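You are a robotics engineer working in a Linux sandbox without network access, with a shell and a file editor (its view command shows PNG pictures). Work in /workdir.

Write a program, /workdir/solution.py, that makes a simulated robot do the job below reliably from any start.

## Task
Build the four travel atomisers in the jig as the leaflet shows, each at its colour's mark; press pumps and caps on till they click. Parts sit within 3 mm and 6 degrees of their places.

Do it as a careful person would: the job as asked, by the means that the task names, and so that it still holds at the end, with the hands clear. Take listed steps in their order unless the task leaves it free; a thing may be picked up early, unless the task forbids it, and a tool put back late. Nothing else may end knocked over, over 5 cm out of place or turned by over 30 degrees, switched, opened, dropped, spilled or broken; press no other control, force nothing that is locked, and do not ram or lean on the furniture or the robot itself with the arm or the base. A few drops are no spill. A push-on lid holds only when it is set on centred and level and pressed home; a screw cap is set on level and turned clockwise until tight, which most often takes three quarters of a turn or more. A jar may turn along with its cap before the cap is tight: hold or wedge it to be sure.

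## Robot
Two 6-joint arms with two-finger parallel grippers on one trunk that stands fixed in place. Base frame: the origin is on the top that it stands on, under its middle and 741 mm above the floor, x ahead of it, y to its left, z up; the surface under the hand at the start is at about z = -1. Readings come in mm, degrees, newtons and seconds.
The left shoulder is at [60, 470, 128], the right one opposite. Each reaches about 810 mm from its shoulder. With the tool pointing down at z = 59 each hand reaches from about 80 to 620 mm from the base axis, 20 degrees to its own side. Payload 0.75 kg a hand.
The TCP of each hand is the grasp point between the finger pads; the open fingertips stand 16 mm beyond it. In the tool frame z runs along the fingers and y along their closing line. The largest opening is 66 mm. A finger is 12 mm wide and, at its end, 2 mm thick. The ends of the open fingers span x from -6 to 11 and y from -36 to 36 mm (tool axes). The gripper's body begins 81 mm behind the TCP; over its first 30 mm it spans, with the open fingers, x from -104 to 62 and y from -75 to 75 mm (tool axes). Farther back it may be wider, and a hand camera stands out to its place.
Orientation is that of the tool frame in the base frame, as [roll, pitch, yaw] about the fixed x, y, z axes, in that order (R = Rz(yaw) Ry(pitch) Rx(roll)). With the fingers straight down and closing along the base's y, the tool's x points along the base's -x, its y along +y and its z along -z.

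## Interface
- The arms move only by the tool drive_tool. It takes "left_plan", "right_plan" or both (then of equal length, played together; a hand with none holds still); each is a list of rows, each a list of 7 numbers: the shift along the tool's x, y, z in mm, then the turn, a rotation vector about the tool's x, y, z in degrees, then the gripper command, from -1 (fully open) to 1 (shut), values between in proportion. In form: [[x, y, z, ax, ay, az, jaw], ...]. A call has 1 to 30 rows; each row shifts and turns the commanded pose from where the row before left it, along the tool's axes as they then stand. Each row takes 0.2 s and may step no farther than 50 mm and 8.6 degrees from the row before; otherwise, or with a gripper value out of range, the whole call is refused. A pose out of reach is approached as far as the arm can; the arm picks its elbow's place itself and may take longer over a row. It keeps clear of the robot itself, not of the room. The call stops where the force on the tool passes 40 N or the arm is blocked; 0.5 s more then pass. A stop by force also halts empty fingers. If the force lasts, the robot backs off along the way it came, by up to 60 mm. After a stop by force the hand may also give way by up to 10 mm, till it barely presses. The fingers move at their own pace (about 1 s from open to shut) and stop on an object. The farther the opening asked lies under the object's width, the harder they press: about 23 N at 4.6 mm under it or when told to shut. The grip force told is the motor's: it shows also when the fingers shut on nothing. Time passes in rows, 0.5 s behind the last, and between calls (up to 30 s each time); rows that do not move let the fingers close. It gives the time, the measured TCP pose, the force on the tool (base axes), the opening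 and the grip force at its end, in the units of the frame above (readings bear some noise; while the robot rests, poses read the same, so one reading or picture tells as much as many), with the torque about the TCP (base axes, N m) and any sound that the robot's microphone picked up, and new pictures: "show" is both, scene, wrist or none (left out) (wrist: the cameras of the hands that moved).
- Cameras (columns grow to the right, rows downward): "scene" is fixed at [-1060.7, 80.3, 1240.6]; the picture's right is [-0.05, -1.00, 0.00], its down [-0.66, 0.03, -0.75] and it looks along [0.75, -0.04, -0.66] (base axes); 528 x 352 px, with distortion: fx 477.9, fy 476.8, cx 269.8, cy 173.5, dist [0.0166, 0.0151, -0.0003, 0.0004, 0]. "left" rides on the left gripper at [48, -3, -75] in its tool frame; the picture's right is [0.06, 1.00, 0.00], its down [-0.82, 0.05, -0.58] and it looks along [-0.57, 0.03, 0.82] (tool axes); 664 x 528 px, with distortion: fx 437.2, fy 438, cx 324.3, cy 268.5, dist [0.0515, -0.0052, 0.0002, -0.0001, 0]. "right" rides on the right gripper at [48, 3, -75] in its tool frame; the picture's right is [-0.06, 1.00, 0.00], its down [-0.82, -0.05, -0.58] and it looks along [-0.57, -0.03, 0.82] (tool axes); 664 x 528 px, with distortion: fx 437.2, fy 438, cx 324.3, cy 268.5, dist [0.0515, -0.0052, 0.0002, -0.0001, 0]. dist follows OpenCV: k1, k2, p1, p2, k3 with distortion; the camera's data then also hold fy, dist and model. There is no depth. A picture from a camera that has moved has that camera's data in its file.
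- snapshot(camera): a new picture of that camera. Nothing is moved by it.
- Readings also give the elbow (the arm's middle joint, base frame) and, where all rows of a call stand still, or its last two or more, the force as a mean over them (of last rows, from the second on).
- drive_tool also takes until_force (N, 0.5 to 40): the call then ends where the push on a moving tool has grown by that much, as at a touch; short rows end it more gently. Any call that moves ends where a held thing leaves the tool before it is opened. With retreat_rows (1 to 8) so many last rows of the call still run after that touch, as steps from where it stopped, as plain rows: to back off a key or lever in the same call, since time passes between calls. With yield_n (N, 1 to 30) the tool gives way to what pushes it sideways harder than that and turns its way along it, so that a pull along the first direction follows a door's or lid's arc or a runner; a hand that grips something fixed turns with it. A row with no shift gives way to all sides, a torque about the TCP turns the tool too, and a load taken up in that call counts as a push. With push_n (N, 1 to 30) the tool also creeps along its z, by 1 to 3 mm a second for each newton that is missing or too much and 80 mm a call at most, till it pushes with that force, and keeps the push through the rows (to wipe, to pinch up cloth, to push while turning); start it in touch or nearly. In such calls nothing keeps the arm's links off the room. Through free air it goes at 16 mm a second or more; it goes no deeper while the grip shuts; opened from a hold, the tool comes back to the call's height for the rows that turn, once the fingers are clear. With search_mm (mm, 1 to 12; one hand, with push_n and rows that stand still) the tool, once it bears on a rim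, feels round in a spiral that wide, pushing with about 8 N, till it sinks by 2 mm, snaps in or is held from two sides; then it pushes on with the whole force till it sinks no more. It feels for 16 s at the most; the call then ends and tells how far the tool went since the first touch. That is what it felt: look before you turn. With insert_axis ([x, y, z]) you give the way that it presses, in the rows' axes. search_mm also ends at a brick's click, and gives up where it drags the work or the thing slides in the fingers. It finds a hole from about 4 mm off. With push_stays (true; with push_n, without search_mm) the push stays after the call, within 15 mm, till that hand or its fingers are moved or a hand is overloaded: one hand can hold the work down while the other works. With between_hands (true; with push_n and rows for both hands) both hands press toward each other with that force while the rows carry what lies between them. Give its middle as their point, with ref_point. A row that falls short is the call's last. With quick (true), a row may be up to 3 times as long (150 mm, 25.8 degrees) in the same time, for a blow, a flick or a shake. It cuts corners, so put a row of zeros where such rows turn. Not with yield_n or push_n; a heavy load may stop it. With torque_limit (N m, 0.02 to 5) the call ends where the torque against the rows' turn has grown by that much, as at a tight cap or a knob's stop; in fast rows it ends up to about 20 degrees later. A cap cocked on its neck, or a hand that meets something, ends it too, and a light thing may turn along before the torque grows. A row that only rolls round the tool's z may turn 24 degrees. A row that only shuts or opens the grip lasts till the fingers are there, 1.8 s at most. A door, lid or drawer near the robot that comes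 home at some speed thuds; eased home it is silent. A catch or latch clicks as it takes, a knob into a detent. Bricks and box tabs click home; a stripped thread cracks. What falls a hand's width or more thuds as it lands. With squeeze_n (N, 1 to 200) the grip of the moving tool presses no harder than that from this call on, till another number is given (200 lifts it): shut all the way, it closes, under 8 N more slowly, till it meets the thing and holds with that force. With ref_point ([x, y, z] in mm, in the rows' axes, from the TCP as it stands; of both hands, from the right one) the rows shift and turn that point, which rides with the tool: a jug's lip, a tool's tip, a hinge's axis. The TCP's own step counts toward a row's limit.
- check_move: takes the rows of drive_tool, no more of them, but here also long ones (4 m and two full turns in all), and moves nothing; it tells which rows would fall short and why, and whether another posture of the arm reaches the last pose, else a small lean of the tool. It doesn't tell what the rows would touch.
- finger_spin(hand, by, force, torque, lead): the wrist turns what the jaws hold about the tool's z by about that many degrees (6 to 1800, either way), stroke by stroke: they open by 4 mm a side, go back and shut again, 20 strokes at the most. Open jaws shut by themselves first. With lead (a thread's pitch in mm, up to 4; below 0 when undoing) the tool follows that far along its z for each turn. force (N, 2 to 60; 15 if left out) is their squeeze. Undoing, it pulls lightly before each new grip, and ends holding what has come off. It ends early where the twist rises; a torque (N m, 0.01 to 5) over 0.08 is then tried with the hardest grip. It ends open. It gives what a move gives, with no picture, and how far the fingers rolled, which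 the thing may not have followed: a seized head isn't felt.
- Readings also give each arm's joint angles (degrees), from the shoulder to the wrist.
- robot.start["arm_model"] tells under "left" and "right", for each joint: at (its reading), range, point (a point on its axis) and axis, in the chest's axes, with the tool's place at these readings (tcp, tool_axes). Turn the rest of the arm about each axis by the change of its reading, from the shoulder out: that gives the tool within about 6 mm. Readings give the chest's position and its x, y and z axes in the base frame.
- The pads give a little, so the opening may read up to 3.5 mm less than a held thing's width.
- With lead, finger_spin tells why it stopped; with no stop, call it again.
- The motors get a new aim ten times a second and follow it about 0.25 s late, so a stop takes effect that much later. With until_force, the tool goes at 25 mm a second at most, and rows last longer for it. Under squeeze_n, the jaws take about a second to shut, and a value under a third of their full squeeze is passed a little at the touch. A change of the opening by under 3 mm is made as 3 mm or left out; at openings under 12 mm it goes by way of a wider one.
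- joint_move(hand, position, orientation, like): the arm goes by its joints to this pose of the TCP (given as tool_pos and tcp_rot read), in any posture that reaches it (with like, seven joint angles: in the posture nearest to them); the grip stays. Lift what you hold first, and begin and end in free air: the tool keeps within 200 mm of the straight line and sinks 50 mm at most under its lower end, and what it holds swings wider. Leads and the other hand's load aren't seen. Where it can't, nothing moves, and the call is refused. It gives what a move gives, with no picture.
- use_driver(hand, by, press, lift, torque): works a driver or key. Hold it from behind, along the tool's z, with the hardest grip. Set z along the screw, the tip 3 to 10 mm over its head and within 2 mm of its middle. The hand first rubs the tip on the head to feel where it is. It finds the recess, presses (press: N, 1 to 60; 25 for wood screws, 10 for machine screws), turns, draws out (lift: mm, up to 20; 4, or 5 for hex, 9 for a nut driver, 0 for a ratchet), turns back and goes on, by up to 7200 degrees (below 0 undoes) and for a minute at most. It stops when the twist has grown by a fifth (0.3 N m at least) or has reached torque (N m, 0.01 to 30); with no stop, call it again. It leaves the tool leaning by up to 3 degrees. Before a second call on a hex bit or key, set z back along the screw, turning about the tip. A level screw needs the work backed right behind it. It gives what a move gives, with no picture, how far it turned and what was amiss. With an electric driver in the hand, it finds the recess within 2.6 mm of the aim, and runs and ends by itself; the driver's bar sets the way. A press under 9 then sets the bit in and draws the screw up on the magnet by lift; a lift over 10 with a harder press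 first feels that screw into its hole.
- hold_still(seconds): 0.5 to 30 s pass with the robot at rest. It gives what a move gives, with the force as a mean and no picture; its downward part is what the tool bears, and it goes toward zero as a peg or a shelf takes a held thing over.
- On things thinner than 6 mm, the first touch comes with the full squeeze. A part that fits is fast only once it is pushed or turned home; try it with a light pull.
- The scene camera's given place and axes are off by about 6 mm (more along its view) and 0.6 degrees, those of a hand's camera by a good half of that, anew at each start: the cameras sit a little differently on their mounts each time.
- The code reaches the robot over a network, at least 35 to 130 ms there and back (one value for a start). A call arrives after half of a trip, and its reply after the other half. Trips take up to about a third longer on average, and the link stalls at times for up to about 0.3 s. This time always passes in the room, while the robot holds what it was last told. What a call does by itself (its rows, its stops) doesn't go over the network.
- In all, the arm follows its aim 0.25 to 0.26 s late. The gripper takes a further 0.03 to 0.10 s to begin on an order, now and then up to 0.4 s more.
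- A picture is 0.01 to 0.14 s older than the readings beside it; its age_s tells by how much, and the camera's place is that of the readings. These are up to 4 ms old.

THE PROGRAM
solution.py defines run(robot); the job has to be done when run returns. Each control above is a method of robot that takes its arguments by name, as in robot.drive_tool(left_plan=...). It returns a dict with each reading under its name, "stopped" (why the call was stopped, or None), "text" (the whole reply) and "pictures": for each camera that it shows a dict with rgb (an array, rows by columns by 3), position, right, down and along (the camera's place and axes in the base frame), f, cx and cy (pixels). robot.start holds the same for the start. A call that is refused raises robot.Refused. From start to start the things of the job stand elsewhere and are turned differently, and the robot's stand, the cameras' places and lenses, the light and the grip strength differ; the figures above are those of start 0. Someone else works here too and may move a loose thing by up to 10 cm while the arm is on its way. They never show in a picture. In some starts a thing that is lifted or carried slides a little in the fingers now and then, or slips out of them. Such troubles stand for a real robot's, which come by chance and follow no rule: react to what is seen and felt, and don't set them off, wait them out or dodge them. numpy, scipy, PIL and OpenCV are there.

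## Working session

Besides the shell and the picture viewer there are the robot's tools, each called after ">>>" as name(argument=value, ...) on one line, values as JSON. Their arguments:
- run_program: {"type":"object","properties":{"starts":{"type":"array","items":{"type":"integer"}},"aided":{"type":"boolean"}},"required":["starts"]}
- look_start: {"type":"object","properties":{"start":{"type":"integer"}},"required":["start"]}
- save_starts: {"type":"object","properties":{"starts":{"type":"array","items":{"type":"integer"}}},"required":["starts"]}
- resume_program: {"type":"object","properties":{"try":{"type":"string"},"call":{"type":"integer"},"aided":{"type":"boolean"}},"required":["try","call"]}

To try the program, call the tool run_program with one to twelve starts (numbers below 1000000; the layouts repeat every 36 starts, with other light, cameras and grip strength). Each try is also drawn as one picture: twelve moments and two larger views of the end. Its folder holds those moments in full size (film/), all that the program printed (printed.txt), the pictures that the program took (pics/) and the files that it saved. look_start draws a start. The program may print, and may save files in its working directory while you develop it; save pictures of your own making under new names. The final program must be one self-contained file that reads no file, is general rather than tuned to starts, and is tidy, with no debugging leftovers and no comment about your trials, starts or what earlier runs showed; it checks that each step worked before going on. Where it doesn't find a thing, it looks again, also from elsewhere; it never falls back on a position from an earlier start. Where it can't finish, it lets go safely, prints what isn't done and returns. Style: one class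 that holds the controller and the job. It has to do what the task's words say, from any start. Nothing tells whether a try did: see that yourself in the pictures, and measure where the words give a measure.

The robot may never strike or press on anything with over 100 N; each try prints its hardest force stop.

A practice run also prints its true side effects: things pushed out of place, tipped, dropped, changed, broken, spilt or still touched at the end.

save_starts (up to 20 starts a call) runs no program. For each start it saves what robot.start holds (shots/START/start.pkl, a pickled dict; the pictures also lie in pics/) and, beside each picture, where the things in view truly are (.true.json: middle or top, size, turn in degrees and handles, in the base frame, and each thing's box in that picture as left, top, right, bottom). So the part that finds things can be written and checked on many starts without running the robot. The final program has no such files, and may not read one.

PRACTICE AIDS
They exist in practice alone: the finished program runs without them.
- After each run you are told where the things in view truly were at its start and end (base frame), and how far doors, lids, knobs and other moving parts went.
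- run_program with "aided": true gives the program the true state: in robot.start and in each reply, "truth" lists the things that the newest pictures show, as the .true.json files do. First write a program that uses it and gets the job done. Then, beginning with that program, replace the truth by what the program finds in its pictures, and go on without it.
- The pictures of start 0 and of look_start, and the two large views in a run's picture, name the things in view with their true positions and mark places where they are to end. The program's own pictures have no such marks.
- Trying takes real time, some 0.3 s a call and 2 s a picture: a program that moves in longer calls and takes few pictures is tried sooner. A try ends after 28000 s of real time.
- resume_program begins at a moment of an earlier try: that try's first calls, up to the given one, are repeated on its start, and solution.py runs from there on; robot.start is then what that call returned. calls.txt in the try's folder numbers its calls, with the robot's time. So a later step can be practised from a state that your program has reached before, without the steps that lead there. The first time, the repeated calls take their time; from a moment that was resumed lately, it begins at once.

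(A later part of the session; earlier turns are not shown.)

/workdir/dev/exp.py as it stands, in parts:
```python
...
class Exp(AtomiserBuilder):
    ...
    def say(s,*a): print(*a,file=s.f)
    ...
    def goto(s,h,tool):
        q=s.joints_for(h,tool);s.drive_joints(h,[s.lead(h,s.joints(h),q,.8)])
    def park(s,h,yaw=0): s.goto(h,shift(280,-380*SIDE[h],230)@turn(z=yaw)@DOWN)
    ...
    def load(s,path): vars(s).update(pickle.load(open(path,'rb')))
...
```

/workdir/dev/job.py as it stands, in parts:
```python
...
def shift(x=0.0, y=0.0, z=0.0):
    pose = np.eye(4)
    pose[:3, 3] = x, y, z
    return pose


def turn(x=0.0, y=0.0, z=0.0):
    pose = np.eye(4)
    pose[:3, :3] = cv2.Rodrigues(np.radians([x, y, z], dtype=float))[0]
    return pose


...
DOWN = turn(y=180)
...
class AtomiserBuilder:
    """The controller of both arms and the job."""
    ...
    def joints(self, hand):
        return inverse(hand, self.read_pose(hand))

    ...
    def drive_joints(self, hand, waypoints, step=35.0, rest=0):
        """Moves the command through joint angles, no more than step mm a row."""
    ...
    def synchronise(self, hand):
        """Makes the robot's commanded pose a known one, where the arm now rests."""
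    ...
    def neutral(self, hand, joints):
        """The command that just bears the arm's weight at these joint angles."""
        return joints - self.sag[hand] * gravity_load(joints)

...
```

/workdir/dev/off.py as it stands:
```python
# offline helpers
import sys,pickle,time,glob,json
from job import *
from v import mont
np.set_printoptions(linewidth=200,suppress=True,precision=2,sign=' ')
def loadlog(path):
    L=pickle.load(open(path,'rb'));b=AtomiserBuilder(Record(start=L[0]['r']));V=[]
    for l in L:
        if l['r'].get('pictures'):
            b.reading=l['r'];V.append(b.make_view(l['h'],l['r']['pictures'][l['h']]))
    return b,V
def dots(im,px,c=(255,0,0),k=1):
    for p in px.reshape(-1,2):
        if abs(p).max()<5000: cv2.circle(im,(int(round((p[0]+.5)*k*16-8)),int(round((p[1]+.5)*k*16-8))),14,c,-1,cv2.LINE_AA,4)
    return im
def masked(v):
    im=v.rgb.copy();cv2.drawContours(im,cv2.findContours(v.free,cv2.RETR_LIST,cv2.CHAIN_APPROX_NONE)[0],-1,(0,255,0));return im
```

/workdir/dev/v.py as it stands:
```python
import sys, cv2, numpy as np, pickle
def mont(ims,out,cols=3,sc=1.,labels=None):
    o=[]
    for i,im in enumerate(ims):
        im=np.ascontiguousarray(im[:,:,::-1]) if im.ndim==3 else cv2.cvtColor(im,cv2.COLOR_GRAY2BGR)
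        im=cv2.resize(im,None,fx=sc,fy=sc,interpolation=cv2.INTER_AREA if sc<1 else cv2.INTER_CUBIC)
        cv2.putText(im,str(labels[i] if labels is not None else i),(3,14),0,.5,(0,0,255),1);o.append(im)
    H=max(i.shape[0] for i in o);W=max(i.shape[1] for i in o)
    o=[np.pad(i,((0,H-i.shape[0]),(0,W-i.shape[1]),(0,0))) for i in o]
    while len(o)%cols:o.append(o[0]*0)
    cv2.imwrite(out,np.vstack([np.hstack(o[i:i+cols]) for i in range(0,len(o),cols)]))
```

```bash
cd /workdir; grep -v sight runs/008_start0/log.txt | cut -c1-200 | head -120
```

```text
{'left': array([-0.35, -0.42,  0.18,  2.27, -0.57,  1.4 ,  0.  ,  0.05,  0.07,  0.17, -0.16,  0.  ,  0.05,  0.38, -1.35, -0.37, -0.21, -0.22]), 'right': array([-0.34,  0.15,  0.42, -0.36,  1.22, -0.85
DUMP cal 87.0
   settle 0 [ 0.29  0.77 -2.04] lag [ 0.11 -1.   -0.68  0.11  0.6   0.12]
   settle 0 [ 0.28  0.08 -2.08] lag [ 0.12 -1.18 -0.4  -0.08  0.4   0.22]
      dq [ 0.    0.28  0.    0.   -0.15  0.  ] got [-0.05  0.12  0.06  0.   -0.39 -0.03]
   settle 1 [-0.55  0.36 -0.88] lag [-0.05 -1.    0.06  0.    0.03 -0.03]
      dq [ 0.    0.12  0.    0.    0.14  0.  ] got [ 0.01 -0.01  0.02 -0.23 -0.01  0.22]
   settle 2 [-0.93 -0.15 -0.86] lag [ 0.01 -1.08  0.02 -0.23 -0.31  0.22]
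      dq [ 0.    0.11  0.    0.24  0.12  0.  ] got [ 0.04  0.04  0.    0.22  0.07  0.03]
   settle 3 [-0.04  0.37 -0.58] lag [ 0.04 -1.28 -0.   -0.24 -0.37  0.03]
at tcp [ 371.87  180.03   45.68] open 66.0 0.2 F [-1.7, 2.9, 2.7] true [370.0, 182.0, 28.0] 0 None []
grip tcp [ 370.36  180.6    44.8 ] open 24.8 23.1 F [1.2, -0.2, 4.5] true [372.0, 184.0, 28.0] 0 None []
lift tcp [ 371.95  180.13  145.11] open 24.8 22.8 F [-2.0, 1.7, -9.5] true [373.0, 184.0, 129.0] 0 None []
   settle 0 [ 1.4   0.44 -1.  ] lag [ 0.37 -1.09 -0.36 -0.13  0.33  0.68]
      dq [ 0.    0.15  0.   -0.38 -0.13  0.  ] got [ 0.01  0.06  0.11 -0.57 -0.39 -0.11]
   settle 1 [-0.84  0.15 -0.14] lag [ 0.01 -0.94  0.11  0.04  0.01 -0.11]
      dq [ 0.    0.    0.    0.18  0.12  0.  ] got [ 0.02  0.04 -0.05 -0.    0.22  0.11]
   settle 2 [-0.45 -0.39 -0.14] lag [ 0.02  0.04 -0.05 -0.32 -0.07  0.11]
      dq [ 0.    0.    0.    0.15  0.    0.  ] got [ 0.  0.  0.  0.  0.  0.]
   settle 3 [-0.45 -0.39 -0.14] lag [ 0.   -0.   -0.   -0.45 -0.   -0.  ]
      dq [ 0.    0.    0.    0.15  0.    0.  ] got [-0.01  0.01  0.    0.34  0.01  0.13]
   settle 4 [ 0.66  0.15 -0.08] lag [-0.01  0.01  0.   -0.25  0.01  0.13]
      dq [ 0.    0.    0.   -0.17 -0.05  0.  ] got [ 0.01  0.03 -0.06 -0.23  0.02  0.01]
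   settle 5 [-0.17 -0.04 -0.15] lag [ 0.01  0.03 -0.06  0.31  0.16  0.01]
low tcp [ 240.3   146.26   69.88] open 24.8 23.1 F [-2.7, 2.8, -3.6] true [242.0, 149.0, 53.0] 1 None []
hole [ 239.23  148.48   19.72]
DUMP pink 123.9
z0 tcp [ 240.96  146.61   67.35] open 24.8 23.4 F [1.9, -3.4, 8.6] true [242.0, 149.0, 50.0] 0 None []
[ 0.45  0.27  1.62]
z-4 tcp [ 241.27  146.06   66.72] open 24.8 23.0 F [2.4, -4.9, 17.0] true [243.0, 149.0, 50.0] 0 None []
[ 1.1  -0.38  0.99]
z-8 tcp [ 241.82  145.37   65.85] open 24.8 22.8 F [0.0, -1.4, 18.3] true [243.0, 148.0, 50.0] 0 None []
[ 1.72 -1.39  0.1 ]
z-12 tcp [ 242.91  143.5    63.88] open 24.8 23.1 F [1.8, -0.5, 20.8] true [244.0, 147.0, 50.0] 0 None []
[ 3.   -3.79 -1.89]
z-16 tcp [ 243.44  142.64   61.18] open 24.8 22.6 F [1.9, -0.6, 18.8] true [244.0, 146.0, 50.0] 0 None []
[ 3.65 -4.68 -4.6 ]
z-20 tcp [ 243.51  142.47   56.31] open 24.6 23.2 F [3.2, -3.3, 20.4] true [244.0, 147.0, 50.0] 2 None []
[ 3.7  -4.96 -9.47]
after tcp [ 241.43  146.41  167.02] open 44.4 0.0 F [0.1, 0.4, -9.3] true [225.0, 169.0, 34.0] 90 None []
   settle 0 [-0.17 -0.78  0.62] lag [ 0.13 -0.87 -0.4  -0.62  0.47  0.46]
   settle 0 [ 0.52 -1.41 -0.31] lag [ 0.18 -1.13 -0.26 -0.69  0.51  0.7 ]
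      dq [ 0.    0.    0.    0.   -0.48  0.  ] got [-0.07  0.02  0.05 -0.19 -0.47  0.13]
   settle 1 [-0.34 -0.43 -0.72] lag [-0.07  0.02  0.05 -0.19  0.28  0.13]
at tcp [ 122.71   99.15   46.89] open 44.4 0.1 F [0.3, -7.0, -3.8] true [122.0, 101.0, 28.0] 0 None []
grip tcp [ 122.59   99.07   46.97] open 24.4 23.6 F [2.6, -5.0, 0.2] true [124.0, 102.0, 28.0] 0 None []
lift tcp [ 122.33   98.11  147.66] open 24.4 22.5 F [-0.3, -0.6, -10.2] true [123.0, 101.0, 130.0] 1 None []
   settle 0 [ 0.44 -0.62 -2.42] lag [ 0.22 -1.28 -0.3  -0.26  0.43  0.42]
      dq [ 0.    0.33  0.   -0.08 -0.34  0.  ] got [ 0.04 -0.01  0.1  -0.48 -0.2   0.35]
   settle 1 [-0.39 -0.73 -2.19] lag [ 0.04 -1.17  0.1  -0.18  0.4   0.35]
      dq [ 0.    0.29  0.    0.23 -0.28  0.  ] got [-0.05  0.36  0.06  0.29 -0.51 -0.18]
   settle 2 [-0.45  0.27  0.59] lag [-0.05 -1.17  0.06 -0.08  0.13 -0.18]
      dq [ 0.    0.    0.    0.13  0.1   0.  ] got [ 0.01  0.06 -0.1  -0.2   0.64  0.14]
   settle 3 [-0.19 -1.7   1.49] lag [ 0.01  0.06 -0.1  -0.43  0.28  0.14]
      dq [ 0.   -0.11  0.    0.27 -0.34  0.  ] got [ 0.   -0.27  0.12  0.3  -0.13  0.03]
   settle 4 [ 0.53 -1.2  -0.43] lag [ 0.    1.02  0.12 -0.18  0.38  0.03]
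      dq [ 0.    0.    0.    0.   -0.33  0.  ] got [-0.02  0.02 -0.07  0.11 -0.16 -0.18]
   settle 5 [ 0.25 -0.24 -0.93] lag [-0.02  0.02 -0.07  0.11  0.47 -0.18]
      dq [ 0.    0.13  0.    0.   -0.14  0.  ] got [-0.01  0.1  -0.01 -0.17 -0.39  0.16]
   settle 6 [-0.63  0.95 -0.71] lag [-0.01 -1.1  -0.01 -0.17  0.17  0.16]
      dq [ 0.    0.    0.    0.11  0.28  0.  ] got [ 0.02 -0.04 -0.   -0.03  0.84 -0.  ]
   settle 7 [ 0.47 -2.04  0.27] lag [ 0.02 -0.04 -0.   -0.33  0.24 -0.  ]
      dq [ 0.    0.    0.    0.08 -0.53  0.  ] got [ 0.02  0.07 -0.08  0.27  0.03  0.06]
   settle 8 [ 1.27 -1.47  0.46] lag [ 0.02  0.07 -0.08 -0.14  0.78  0.06]
      dq [ 0.    0.    0.   -0.27 -0.46  0.  ] got [ 0.04 -0.04  0.06 -0.94 -0.14  0.46]
   settle 9 [-0.71 -1.88  0.22] lag [ 0.04 -0.04  0.06 -0.43  0.72  0.46]
      dq [ 0.    0.    0.    0.48 -0.4   0.  ] got [ 0.02 -0.03  0.09  0.45 -0.44 -0.06]
   settle 10 [ 0.2  -0.29 -0.2 ] lag [ 0.02 -0.03  0.09 -0.19  0.5  -0.06]
      dq [ 0.    0.    0.    0.   -0.09  0.  ] got [ 0.  0.  0.  0.  0.  0.]
   settle 11 [ 0.2  -0.29 -0.2 ] lag [ 0.    0.    0.    0.    0.59 -0.  ]
      dq [ 0.    0.    0.    0.   -0.09  0.  ] got [ 0.  0.  0.  0.  0.  0.]
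   settle 12 [ 0.2  -0.29 -0.2 ] lag [ 0.    0.    0.    0.    0.71 -0.  ]
      dq [ 0.    0.    0.    0.   -0.09  0.  ] got [ 0.04  0.05 -0.09 -0.29 -0.66  0.4 ]
   settle 13 [-1.    2.49 -1.36] lag [ 0.04  0.05 -0.09 -0.29  0.16  0.4 ]
      dq [ 0.    0.03  0.    0.    0.68  0.  ] got [ 0.08  0.17  0.07 -0.26  1.26  0.21]
low tcp [229.67 -13.01  68.16] open 24.4 23.3 F [-2.4, 9.9, 0.1] true [232.0, -10.0, 51.0] 1 None []
hole [229.84 -13.24  19.72]
DUMP purp 182.5
z0 tcp [229.3  -15.81  68.33] open 24.4 23.5 F [-2.7, 4.6, 3.4] true [232.0, -13.0, 51.0] 0 None []
[-1.26 -0.48  1.44]
z-4 tcp [230.62 -15.88  65.17] open 24.4 23.0 F [-1.5, 2.3, 2.4] true [233.0, -12.0, 48.0] 1 None []
[ 0.07 -0.81 -1.74]
z-8 tcp [230.79 -15.04  60.9 ] open 24.4 23.4 F [2.3, -4.1, 6.3] true [233.0, -12.0, 43.0] 1 None []
[ 0.33  0.05 -6.01]
z-12 tcp [230.54 -15.52  56.8 ] open 24.4 23.1 F [0.4, -3.2, 6.3] true [233.0, -12.0, 40.0] 1 None []
[  0.07  -0.34 -10.11]
z-16 tcp [230.41 -15.7   53.52] open 24.4 22.9 F [1.4, -3.9, 6.7] true [233.0, -12.0, 36.0] 1 None []
[ -0.13  -0.54 -13.38]
z-20 tcp [230.47 -15.97  51.84] open 24.4 23.2 F [1.3, -5.0, 12.7] true [233.0, -12.0, 35.0] 1 None []
[ -0.01  -0.97 -15.08]
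after tcp [230.27 -15.72 166.23] open 45.4 0.0 F [0.2, 1.2, -8.8] true [233.0, -12.0, 34.0] 0 None []
DUMP end 197.6
```

```bash
cd /workdir/dev; cat >> off.py <<'E'
START=pickle.load(open('/workdir/shots/0/start.pkl','rb'))
def loadview(f,b=None):
    d=pickle.load(open(f,'rb'));d['rgb']=cv2.imdecode(d['rgb'],1);d['free']=cv2.imdecode(d['free'],0);v=Record(**d);v.file=f
    if b is not None: b.errors=v.errors;b.jig=v.jig;b.table=-5 if v.jig is None else v.jig[2,3]-20
    return v
def views(run): return sorted(glob.glob(f'/workdir/runs/{run}/views/*.pkl'))
def builder(): return AtomiserBuilder(Record(start=START))
E
python3 -c "
from off import *
V=[loadview(f) for f in views('008_start0')];V=[v for v in V if v.tag];print([v.tag for v in V])
I=[1,4,6,7,8,11,14,16,17]
mont([V[i].rgb for i in I],'a.png',3,.8,[f'{i}{V[i].tag}' for i in I])
"
```

```text
['pre', 'at', 'grip', 'lift', 'hover', 'side', 'low', 'side', 'side', 'after', 'pre', 'at', 'grip', 'lift', 'hover', 'side', 'low', 'side', 'side', 'after']
```

View /workdir/dev/a.png

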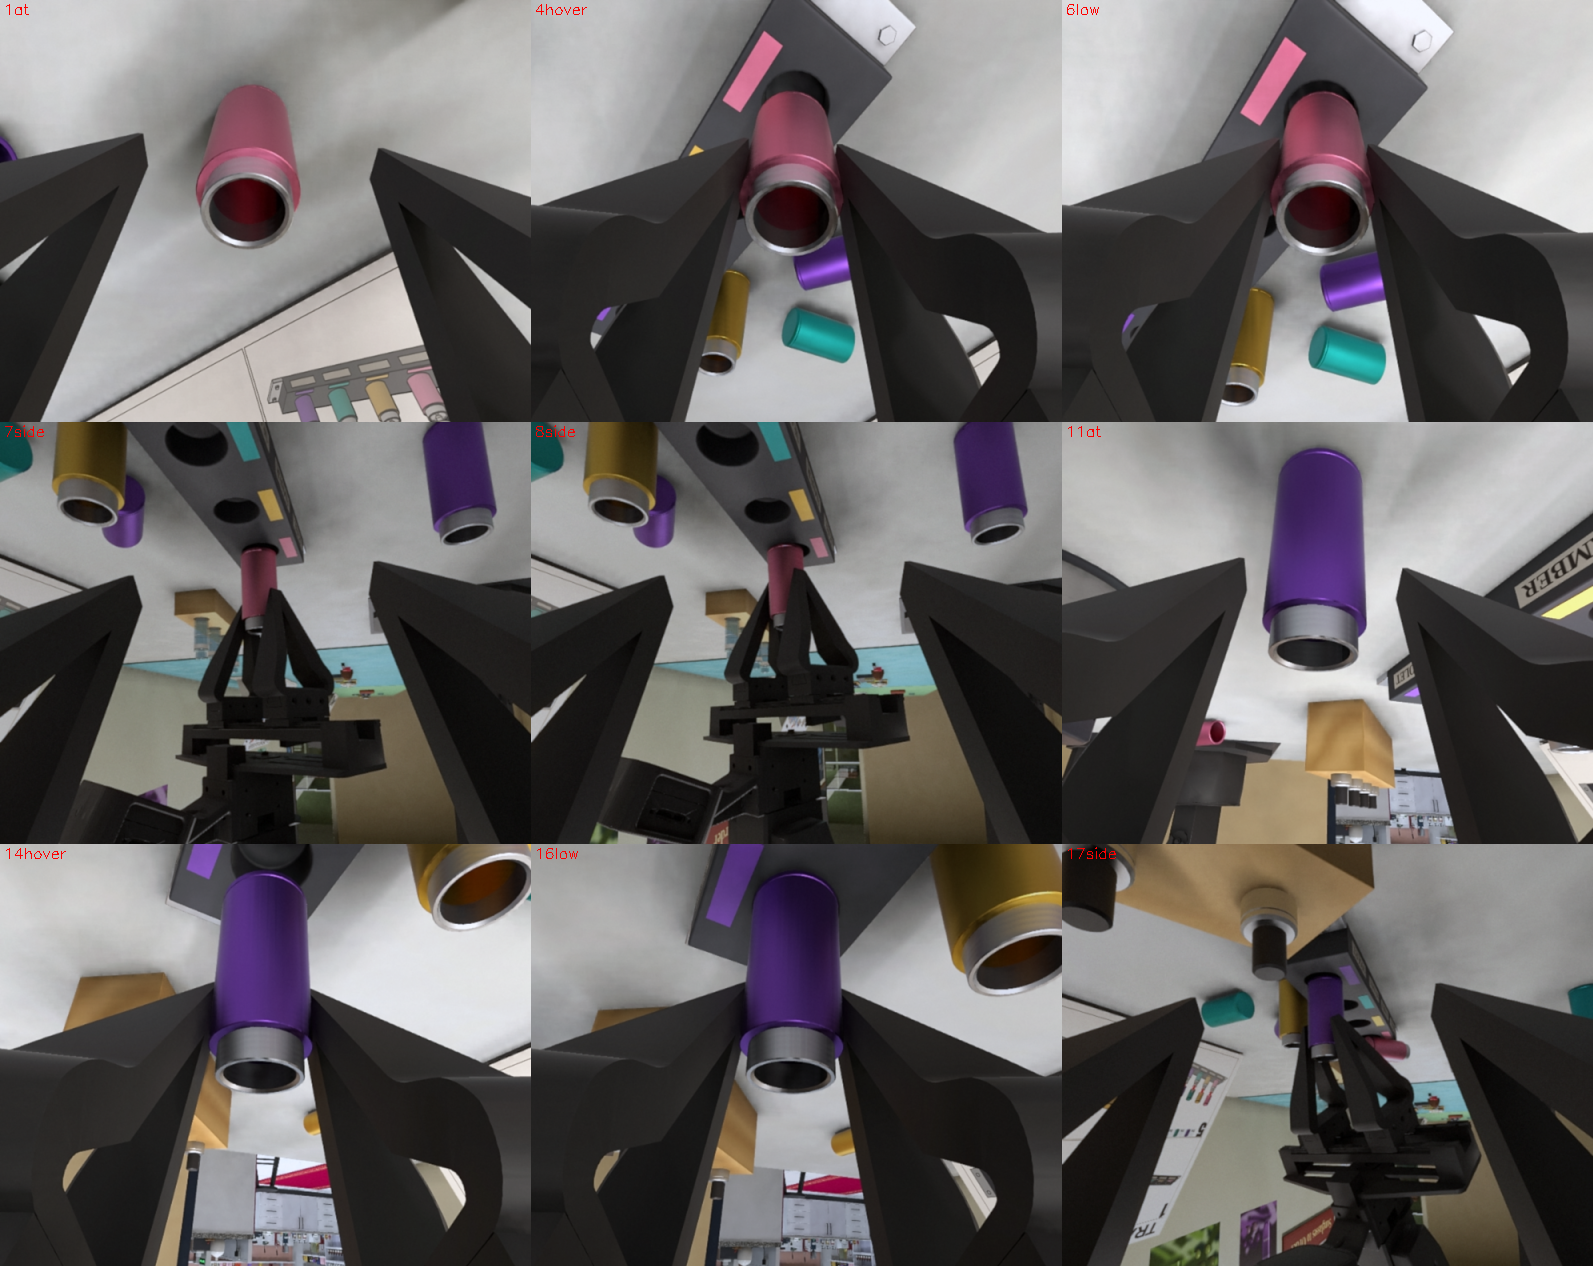

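```bash
cd /workdir
cat > solution.py <<'E'
import sys; sys.path.insert(0,'/workdir/dev')
from exp import *
def run(robot):
    s=Exp(robot);h='left';s.synchronise('right');s.park('right');s.synchronise(h)
    s.goto(h,shift(240,60,130)@turn(z=-60)@turn(y=-15)@DOWN)
    c=s.neutral(h,s.joints(h));s.drive_joints(h,[c],rest=5);q0=s.joints(h);c0=c.copy()
    for j,d,n in((4,.06,30),(0,.03,26),(3,-.06,24)):
        for k in range(n):
            c[j]+=d;s.drive_joints(h,[c]);s.say(j,'%.2f'%(c-c0)[j],s.joints(h)-q0,s.reading[h+'_wrist_force'],s.reading[h+'_ft_torque'])
E
```

```text
(no output)
```

>>> run_program(starts=[0], aided=true)

```text
start 0: the program ran to its end; ended at 73 s after 85 calls; force stops 0; side effects: none; picture: runs/009_start0/film.png
truly, at the start (base frame, mm): pink shell middle [370.0, 182.0, 28.0], turned -75.0 degrees; glass vial middle [373.0, 422.0, 39.0], turned -97.0 degrees; gold shell middle [274.0, 24.0, 28.0], turned 26.0 degrees; glass vial middle [367.0, 374.0, 39.0], turned -97.0 degrees; teal shell middle [31.0, 163.0, 28.0], turned -152.0 degrees; glass vial middle [361.0, 326.0, 39.0], turned -97.0 degrees; purple shell middle [122.0, 101.0, 28.0], turned -63.0 degrees; glass vial middle [356.0, 279.0, 39.0], turned -97.0 degrees; spray pump middle [199.0, -144.0, 44.0], turned -59.0 degrees; pink cap middle [66.0, -256.0, 12.0], turned -15.0 degrees; spray pump middle [224.0, -186.0, 44.0], turned -59.0 degrees; gold cap middle [422.0, -279.0, 12.0], turned -151.0 degrees; spray pump middle [248.0, -227.0, 44.0], turned -59.0 degrees; teal cap middle [343.0, 24.0, 12.0], turned -49.0 degrees; spray pump middle [273.0, -268.0, 44.0], turned -59.0 degrees; purple cap middle [311.0, 86.0, 12.0], turned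 -4.0 degrees
truly, at the end (base frame, mm): pink shell middle [370.0, 182.0, 28.0], turned -75.0 degrees; glass vial middle [373.0, 422.0, 39.0], turned -97.0 degrees; gold shell middle [274.0, 24.0, 28.0], turned 26.0 degrees; glass vial middle [367.0, 374.0, 39.0], turned -97.0 degrees; teal shell middle [31.0, 163.0, 28.0], turned -152.0 degrees; glass vial middle [361.0, 326.0, 39.0], turned -97.0 degrees; purple shell middle [122.0, 101.0, 28.0], turned -63.0 degrees; glass vial middle [356.0, 279.0, 39.0], turned -97.0 degrees; spray pump middle [199.0, -144.0, 44.0], turned -59.0 degrees; pink cap middle [66.0, -256.0, 12.0], turned -15.0 degrees; spray pump middle [224.0, -186.0, 44.0], turned -59.0 degrees; gold cap middle [422.0, -279.0, 12.0], turned -151.0 degrees; spray pump middle [248.0, -227.0, 44.0], turned -59.0 degrees; teal cap middle [343.0, 24.0, 12.0], turned -49.0 degrees; spray pump middle [273.0, -268.0, 44.0], turned -59.0 degrees; purple cap middle [311.0, 86.0, 12.0], turned -4.0 degrees
```

```bash
cd /workdir; cat runs/009_start0/log.txt | tr -s ' '
```

```text
4 0.06 [ 0. 0. 0. 0. 0. 0.] [0.9, -1.3, -0.8] [0.13, -0.1, -0.02]
4 0.12 [ 0. 0. 0. 0. 0. 0.] [0.4, -2.8, -0.4] [0.11, -0.05, -0.02]
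4 0.18 [ 0.01 -0.01 0.01 -0. -0. 0.02] [0.8, -7.3, 0.4] [0.21, -0.03, -0.01]
4 0.24 [ 0.01 -0.01 0.01 -0. -0. 0.02] [3.2, -7.4, 0.9] [0.17, 0.0, 0.0]
4 0.30 [-0.01 0.02 -0.04 0.06 0.32 -0.04] [-1.7, 3.1, -3.7] [-0.38, -0.12, 0.0]
4 0.36 [-0.01 0.02 -0.04 0.06 0.32 -0.04] [-1.7, 3.1, -4.3] [-0.39, -0.17, 0.02]
4 0.42 [-0.01 0.02 -0.02 0.05 0.3 -0.04] [1.3, -2.4, -1.6] [-0.24, -0.09, -0.01]
4 0.48 [-0.01 0.02 -0.02 0.05 0.3 -0.04] [0.1, -3.6, -1.1] [-0.19, -0.05, -0.03]
4 0.54 [-0.06 0.02 -0.02 0.1 0.29 -0.2 ] [0.4, -0.1, -2.2] [-0.24, -0.16, 0.02]
4 0.60 [-0.06 0.02 -0.02 0.1 0.29 -0.2 ] [3.0, -8.4, 1.1] [-0.09, -0.07, 0.03]
4 0.66 [-0.06 0.02 -0.02 0.1 0.29 -0.2 ] [3.1, -8.3, 0.7] [-0.09, -0.03, 0.02]
4 0.72 [-0.05 -0.01 0.02 0.13 0.48 -0.22] [-0.2, -1.5, -2.7] [-0.38, -0.17, 0.03]
4 0.78 [-0.05 -0.01 0.02 0.13 0.48 -0.22] [0.1, -2.8, -2.8] [-0.41, -0.15, 0.01]
4 0.84 [-0.05 -0.01 0.02 0.13 0.48 -0.22] [-1.0, -1.9, -2.3] [-0.4, -0.17, 0.01]
4 0.90 [-0.05 -0.01 0.02 0.13 0.48 -0.22] [1.4, -1.4, -1.9] [-0.35, -0.14, 0.03]
4 0.96 [-0.04 0. 0.01 0.04 0.69 -0.16] [-0.1, -1.0, -2.4] [-0.36, -0.14, 0.01]
4 1.02 [-0.04 0. 0.01 0.04 0.69 -0.16] [0.0, -1.2, -3.3] [-0.39, -0.18, -0.01]
4 1.08 [-0.04 0. 0.01 0.04 0.69 -0.16] [-0.1, -1.0, -2.2] [-0.39, -0.15, 0.03]
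4 1.14 [-0.04 0. 0.01 0.04 0.69 -0.16] [0.1, -1.4, -2.9] [-0.39, -0.15, 0.02]
4 1.20 [-0.07 -0.01 0.02 0.12 1.09 -0.23] [0.5, -0.8, -3.2] [-0.34, -0.14, -0.01]
4 1.26 [-0.07 -0.01 0.02 0.12 1.09 -0.23] [0.7, -0.4, -2.6] [-0.35, -0.15, 0.01]
4 1.32 [-0.07 -0.01 0.02 0.12 1.09 -0.23] [0.7, -0.1, -3.4] [-0.33, -0.17, 0.02]
4 1.38 [-0.05 -0.04 0.04 0.06 1.51 -0.18] [-3.0, 4.5, -5.3] [-0.37, -0.15, 0.01]
4 1.44 [-0.04 -0.01 -0.02 0.08 1.64 -0.18] [-3.0, 6.0, -5.0] [-0.39, -0.14, 0.01]
4 1.50 [-0.04 -0.01 -0.02 0.08 1.64 -0.18] [0.7, -0.4, -2.9] [-0.2, -0.05, 0.03]
4 1.56 [-0.04 -0.01 -0.02 0.08 1.64 -0.18] [0.6, -1.1, -2.7] [-0.19, -0.04, -0.02]
4 1.62 [-0.04 -0.01 -0.02 0.08 1.64 -0.18] [0.0, -0.5, -2.5] [-0.16, -0.04, 0.0]
4 1.68 [-0.04 -0.01 -0.02 0.08 1.64 -0.18] [0.1, -0.7, -3.2] [-0.2, -0.06, 0.0]
4 1.74 [-0.04 -0.01 -0.02 0.08 1.64 -0.18] [0.7, -0.6, -2.5] [-0.17, -0.06, 0.0]
4 1.80 [-0.04 -0.01 -0.02 0.08 1.64 -0.18] [-0.1, -1.1, -2.1] [-0.19, -0.03, -0.02]
0 0.03 [-0.05 0.01 -0.08 0.03 2.08 -0.16] [-3.6, 8.1, -6.8] [-0.37, -0.14, -0.01]
0 0.06 [-0.05 0.01 -0.08 0.03 2.08 -0.16] [-2.6, 8.0, -5.5] [-0.38, -0.11, 0.01]
0 0.09 [-0.05 0.01 -0.08 0.03 2.08 -0.16] [-2.2, 8.9, -5.0] [-0.39, -0.1, -0.04]
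0 0.12 [-0.05 0.01 -0.08 0.03 2.08 -0.16] [-3.4, 7.7, -6.2] [-0.39, -0.12, -0.02]
0 0.15 [-0.05 0.01 -0.08 0.03 2.08 -0.16] [-3.5, 8.4, -6.3] [-0.42, -0.13, -0.04]
0 0.18 [-0.05 0.01 -0.08 0.03 2.08 -0.16] [-2.7, 9.7, -5.6] [-0.25, -0.04, -0.05]
0 0.21 [ 0.06 -0.01 -0.07 0.01 2.1 -0.05] [-2.8, 10.0, -7.1] [-0.39, -0.11, -0.02]
0 0.24 [ 0.07 -0.01 -0.06 0. 2.1 -0.03] [-3.9, 9.5, -5.3] [-0.2, 0.0, -0.01]
0 0.27 [ 0.07 -0.01 -0.06 0. 2.1 -0.03] [-3.7, 10.0, -5.0] [-0.16, 0.0, 0.0]
0 0.30 [ 0.07 -0.01 -0.06 0. 2.1 -0.03] [-3.5, 8.7, -5.2] [-0.16, -0.03, -0.02]
0 0.33 [ 0.07 -0.01 -0.06 0. 2.1 -0.03] [-2.9, 9.4, -5.8] [-0.16, 0.01, -0.05]
0 0.36 [ 0.2 0.05 -0.12 0.09 2.09 0.05] [-1.7, 6.5, -4.8] [-0.17, 0.04, -0.03]
0 0.39 [ 0.2 0.05 -0.12 0.09 2.09 0.05] [-2.0, 6.1, -3.1] [-0.15, 0.05, 0.0]
0 0.42 [ 0.32 0.01 -0.12 0.06 2.12 0.18] [-2.3, 7.7, -4.2] [-0.12, 0.03, -0.02]
0 0.45 [ 0.33 0. -0.12 0.05 2.14 0.19] [-2.4, 6.4, -5.3] [-0.13, 0.03, 0.0]
0 0.48 [ 0.33 0. -0.12 0.05 2.14 0.19] [-2.4, 6.5, -3.4] [-0.16, 0.04, -0.01]
0 0.51 [ 0.38 0.01 -0.14 -0.02 2.15 0.08] [-1.5, 5.8, -3.6] [0.1, 0.15, 0.07]
0 0.54 [ 0.38 0.01 -0.14 -0.02 2.15 0.08] [-1.7, 5.5, -3.7] [0.09, 0.15, 0.06]
0 0.57 [ 0.38 0.01 -0.14 -0.02 2.15 0.08] [-0.2, 3.8, -2.3] [0.35, 0.24, 0.1]
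0 0.60 [ 0.38 0.01 -0.14 -0.02 2.15 0.08] [-1.1, 3.5, -1.5] [0.34, 0.25, 0.09]
0 0.63 [ 0.38 0.01 -0.14 -0.02 2.15 0.08] [-1.0, 3.8, -1.6] [0.37, 0.27, 0.08]
0 0.66 [ 0.57 0.01 -0.09 -0.14 2.12 0.13] [-1.1, 3.5, -2.9] [0.13, 0.15, 0.05]
0 0.69 [ 0.57 0.01 -0.09 -0.14 2.12 0.13] [-0.2, 2.9, -3.3] [0.11, 0.17, 0.01]
0 0.72 [ 0.66 0.02 -0.13 -0.13 2.15 0.12] [-1.1, 3.8, -3.1] [0.1, 0.1, 0.0]
0 0.75 [ 0.66 0.02 -0.13 -0.13 2.15 0.12] [-1.0, 3.8, -3.0] [0.1, 0.16, 0.01]
0 0.78 [ 0.66 0.02 -0.13 -0.13 2.15 0.12] [0.0, 3.6, -3.3] [0.08, 0.16, 0.01]
3 -0.06 [ 0.67 -0.02 -0.06 -0.15 2.02 0.14] [1.7, -1.3, 0.4] [0.4, 0.29, 0.02]
3 -0.12 [ 0.67 -0.02 -0.06 -0.15 2.02 0.14] [1.0, -1.7, -0.1] [0.36, 0.26, 0.06]
3 -0.18 [ 0.67 -0.02 -0.06 -0.15 2.02 0.14] [1.5, -1.5, 0.2] [0.38, 0.27, 0.07]
3 -0.24 [ 0.67 -0.02 -0.06 -0.15 2.02 0.14] [-2.2, 3.5, -4.1] [0.04, 0.05, -0.02]
3 -0.30 [ 0.67 -0.02 -0.06 -0.15 2.02 0.14] [-1.3, 2.2, -0.8] [0.28, 0.22, 0.06]
3 -0.36 [ 0.67 -0.02 -0.06 -0.15 2.02 0.14] [-0.7, 3.8, -3.3] [0.02, 0.08, 0.03]
3 -0.42 [ 0.67 -0.02 -0.06 -0.15 2.02 0.14] [-0.4, 2.1, -0.7] [0.33, 0.2, 0.08]
3 -0.48 [ 0.67 -0.02 -0.06 -0.15 2.02 0.14] [-0.4, 1.3, -0.9] [0.33, 0.17, 0.03]
3 -0.54 [ 0.71 0.01 -0.09 -0.31 2.04 -0.03] [-1.9, 2.5, -2.0] [0.16, 0.12, 0.03]
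3 -0.60 [ 0.68 0.01 -0.12 -0.42 2.08 -0.01] [-0.5, 3.1, -3.2] [0.1, 0.16, -0.04]
3 -0.66 [ 0.68 0.01 -0.12 -0.42 2.08 -0.01] [-1.3, 0.9, -1.0] [0.35, 0.27, 0.05]
3 -0.72 [ 0.65 0.03 -0.15 -0.5 2.1 -0.1 ] [-0.7, 0.6, -0.2] [0.39, 0.23, 0.01]
3 -0.78 [ 0.65 0.03 -0.15 -0.5 2.1 -0.1 ] [-1.0, 1.3, -1.4] [0.39, 0.23, 0.05]
3 -0.84 [ 0.65 0.03 -0.15 -0.5 2.1 -0.1 ] [-3.8, 4.7, -3.1] [0.04, 0.06, 0.05]
3 -0.90 [ 0.69 -0.03 -0.06 -0.73 2. -0.03] [0.1, -1.2, 0.0] [0.42, 0.25, 0.03]
3 -0.96 [ 0.68 -0.02 -0.07 -0.73 2. -0.05] [-0.2, -1.8, 0.0] [0.39, 0.25, 0.03]
3 -1.02 [ 0.68 -0.02 -0.07 -0.73 2. -0.05] [0.7, -2.0, 1.5] [0.37, 0.23, 0.07]
3 -1.08 [ 0.65 -0.01 -0.09 -0.72 2.01 -0.08] [-0.1, -1.3, -0.2] [0.35, 0.24, 0.07]
3 -1.14 [ 0.65 -0.01 -0.09 -0.72 2.01 -0.08] [-0.2, -1.6, 0.3] [0.35, 0.21, 0.07]
3 -1.20 [ 0.65 -0.01 -0.09 -0.72 2.01 -0.08] [0.8, -1.9, 0.1] [0.33, 0.2, 0.06]
3 -1.26 [ 0.65 -0.01 -0.09 -0.72 2.01 -0.08] [-0.1, -1.2, -0.1] [0.36, 0.23, 0.08]
3 -1.32 [ 0.45 -0.02 -0.09 -0.7 2.02 -0.18] [-1.5, 0.9, -1.4] [0.35, 0.13, 0.08]
3 -1.38 [ 0.4 -0.03 -0.08 -0.68 2.01 -0.24] [-1.4, 1.6, -2.3] [0.11, 0.06, 0.06]
3 -1.44 [ 0.41 -0. -0.08 -0.78 1.99 -0.28] [-1.0, 0.0, -0.8] [0.14, 0.17, 0.05]
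```

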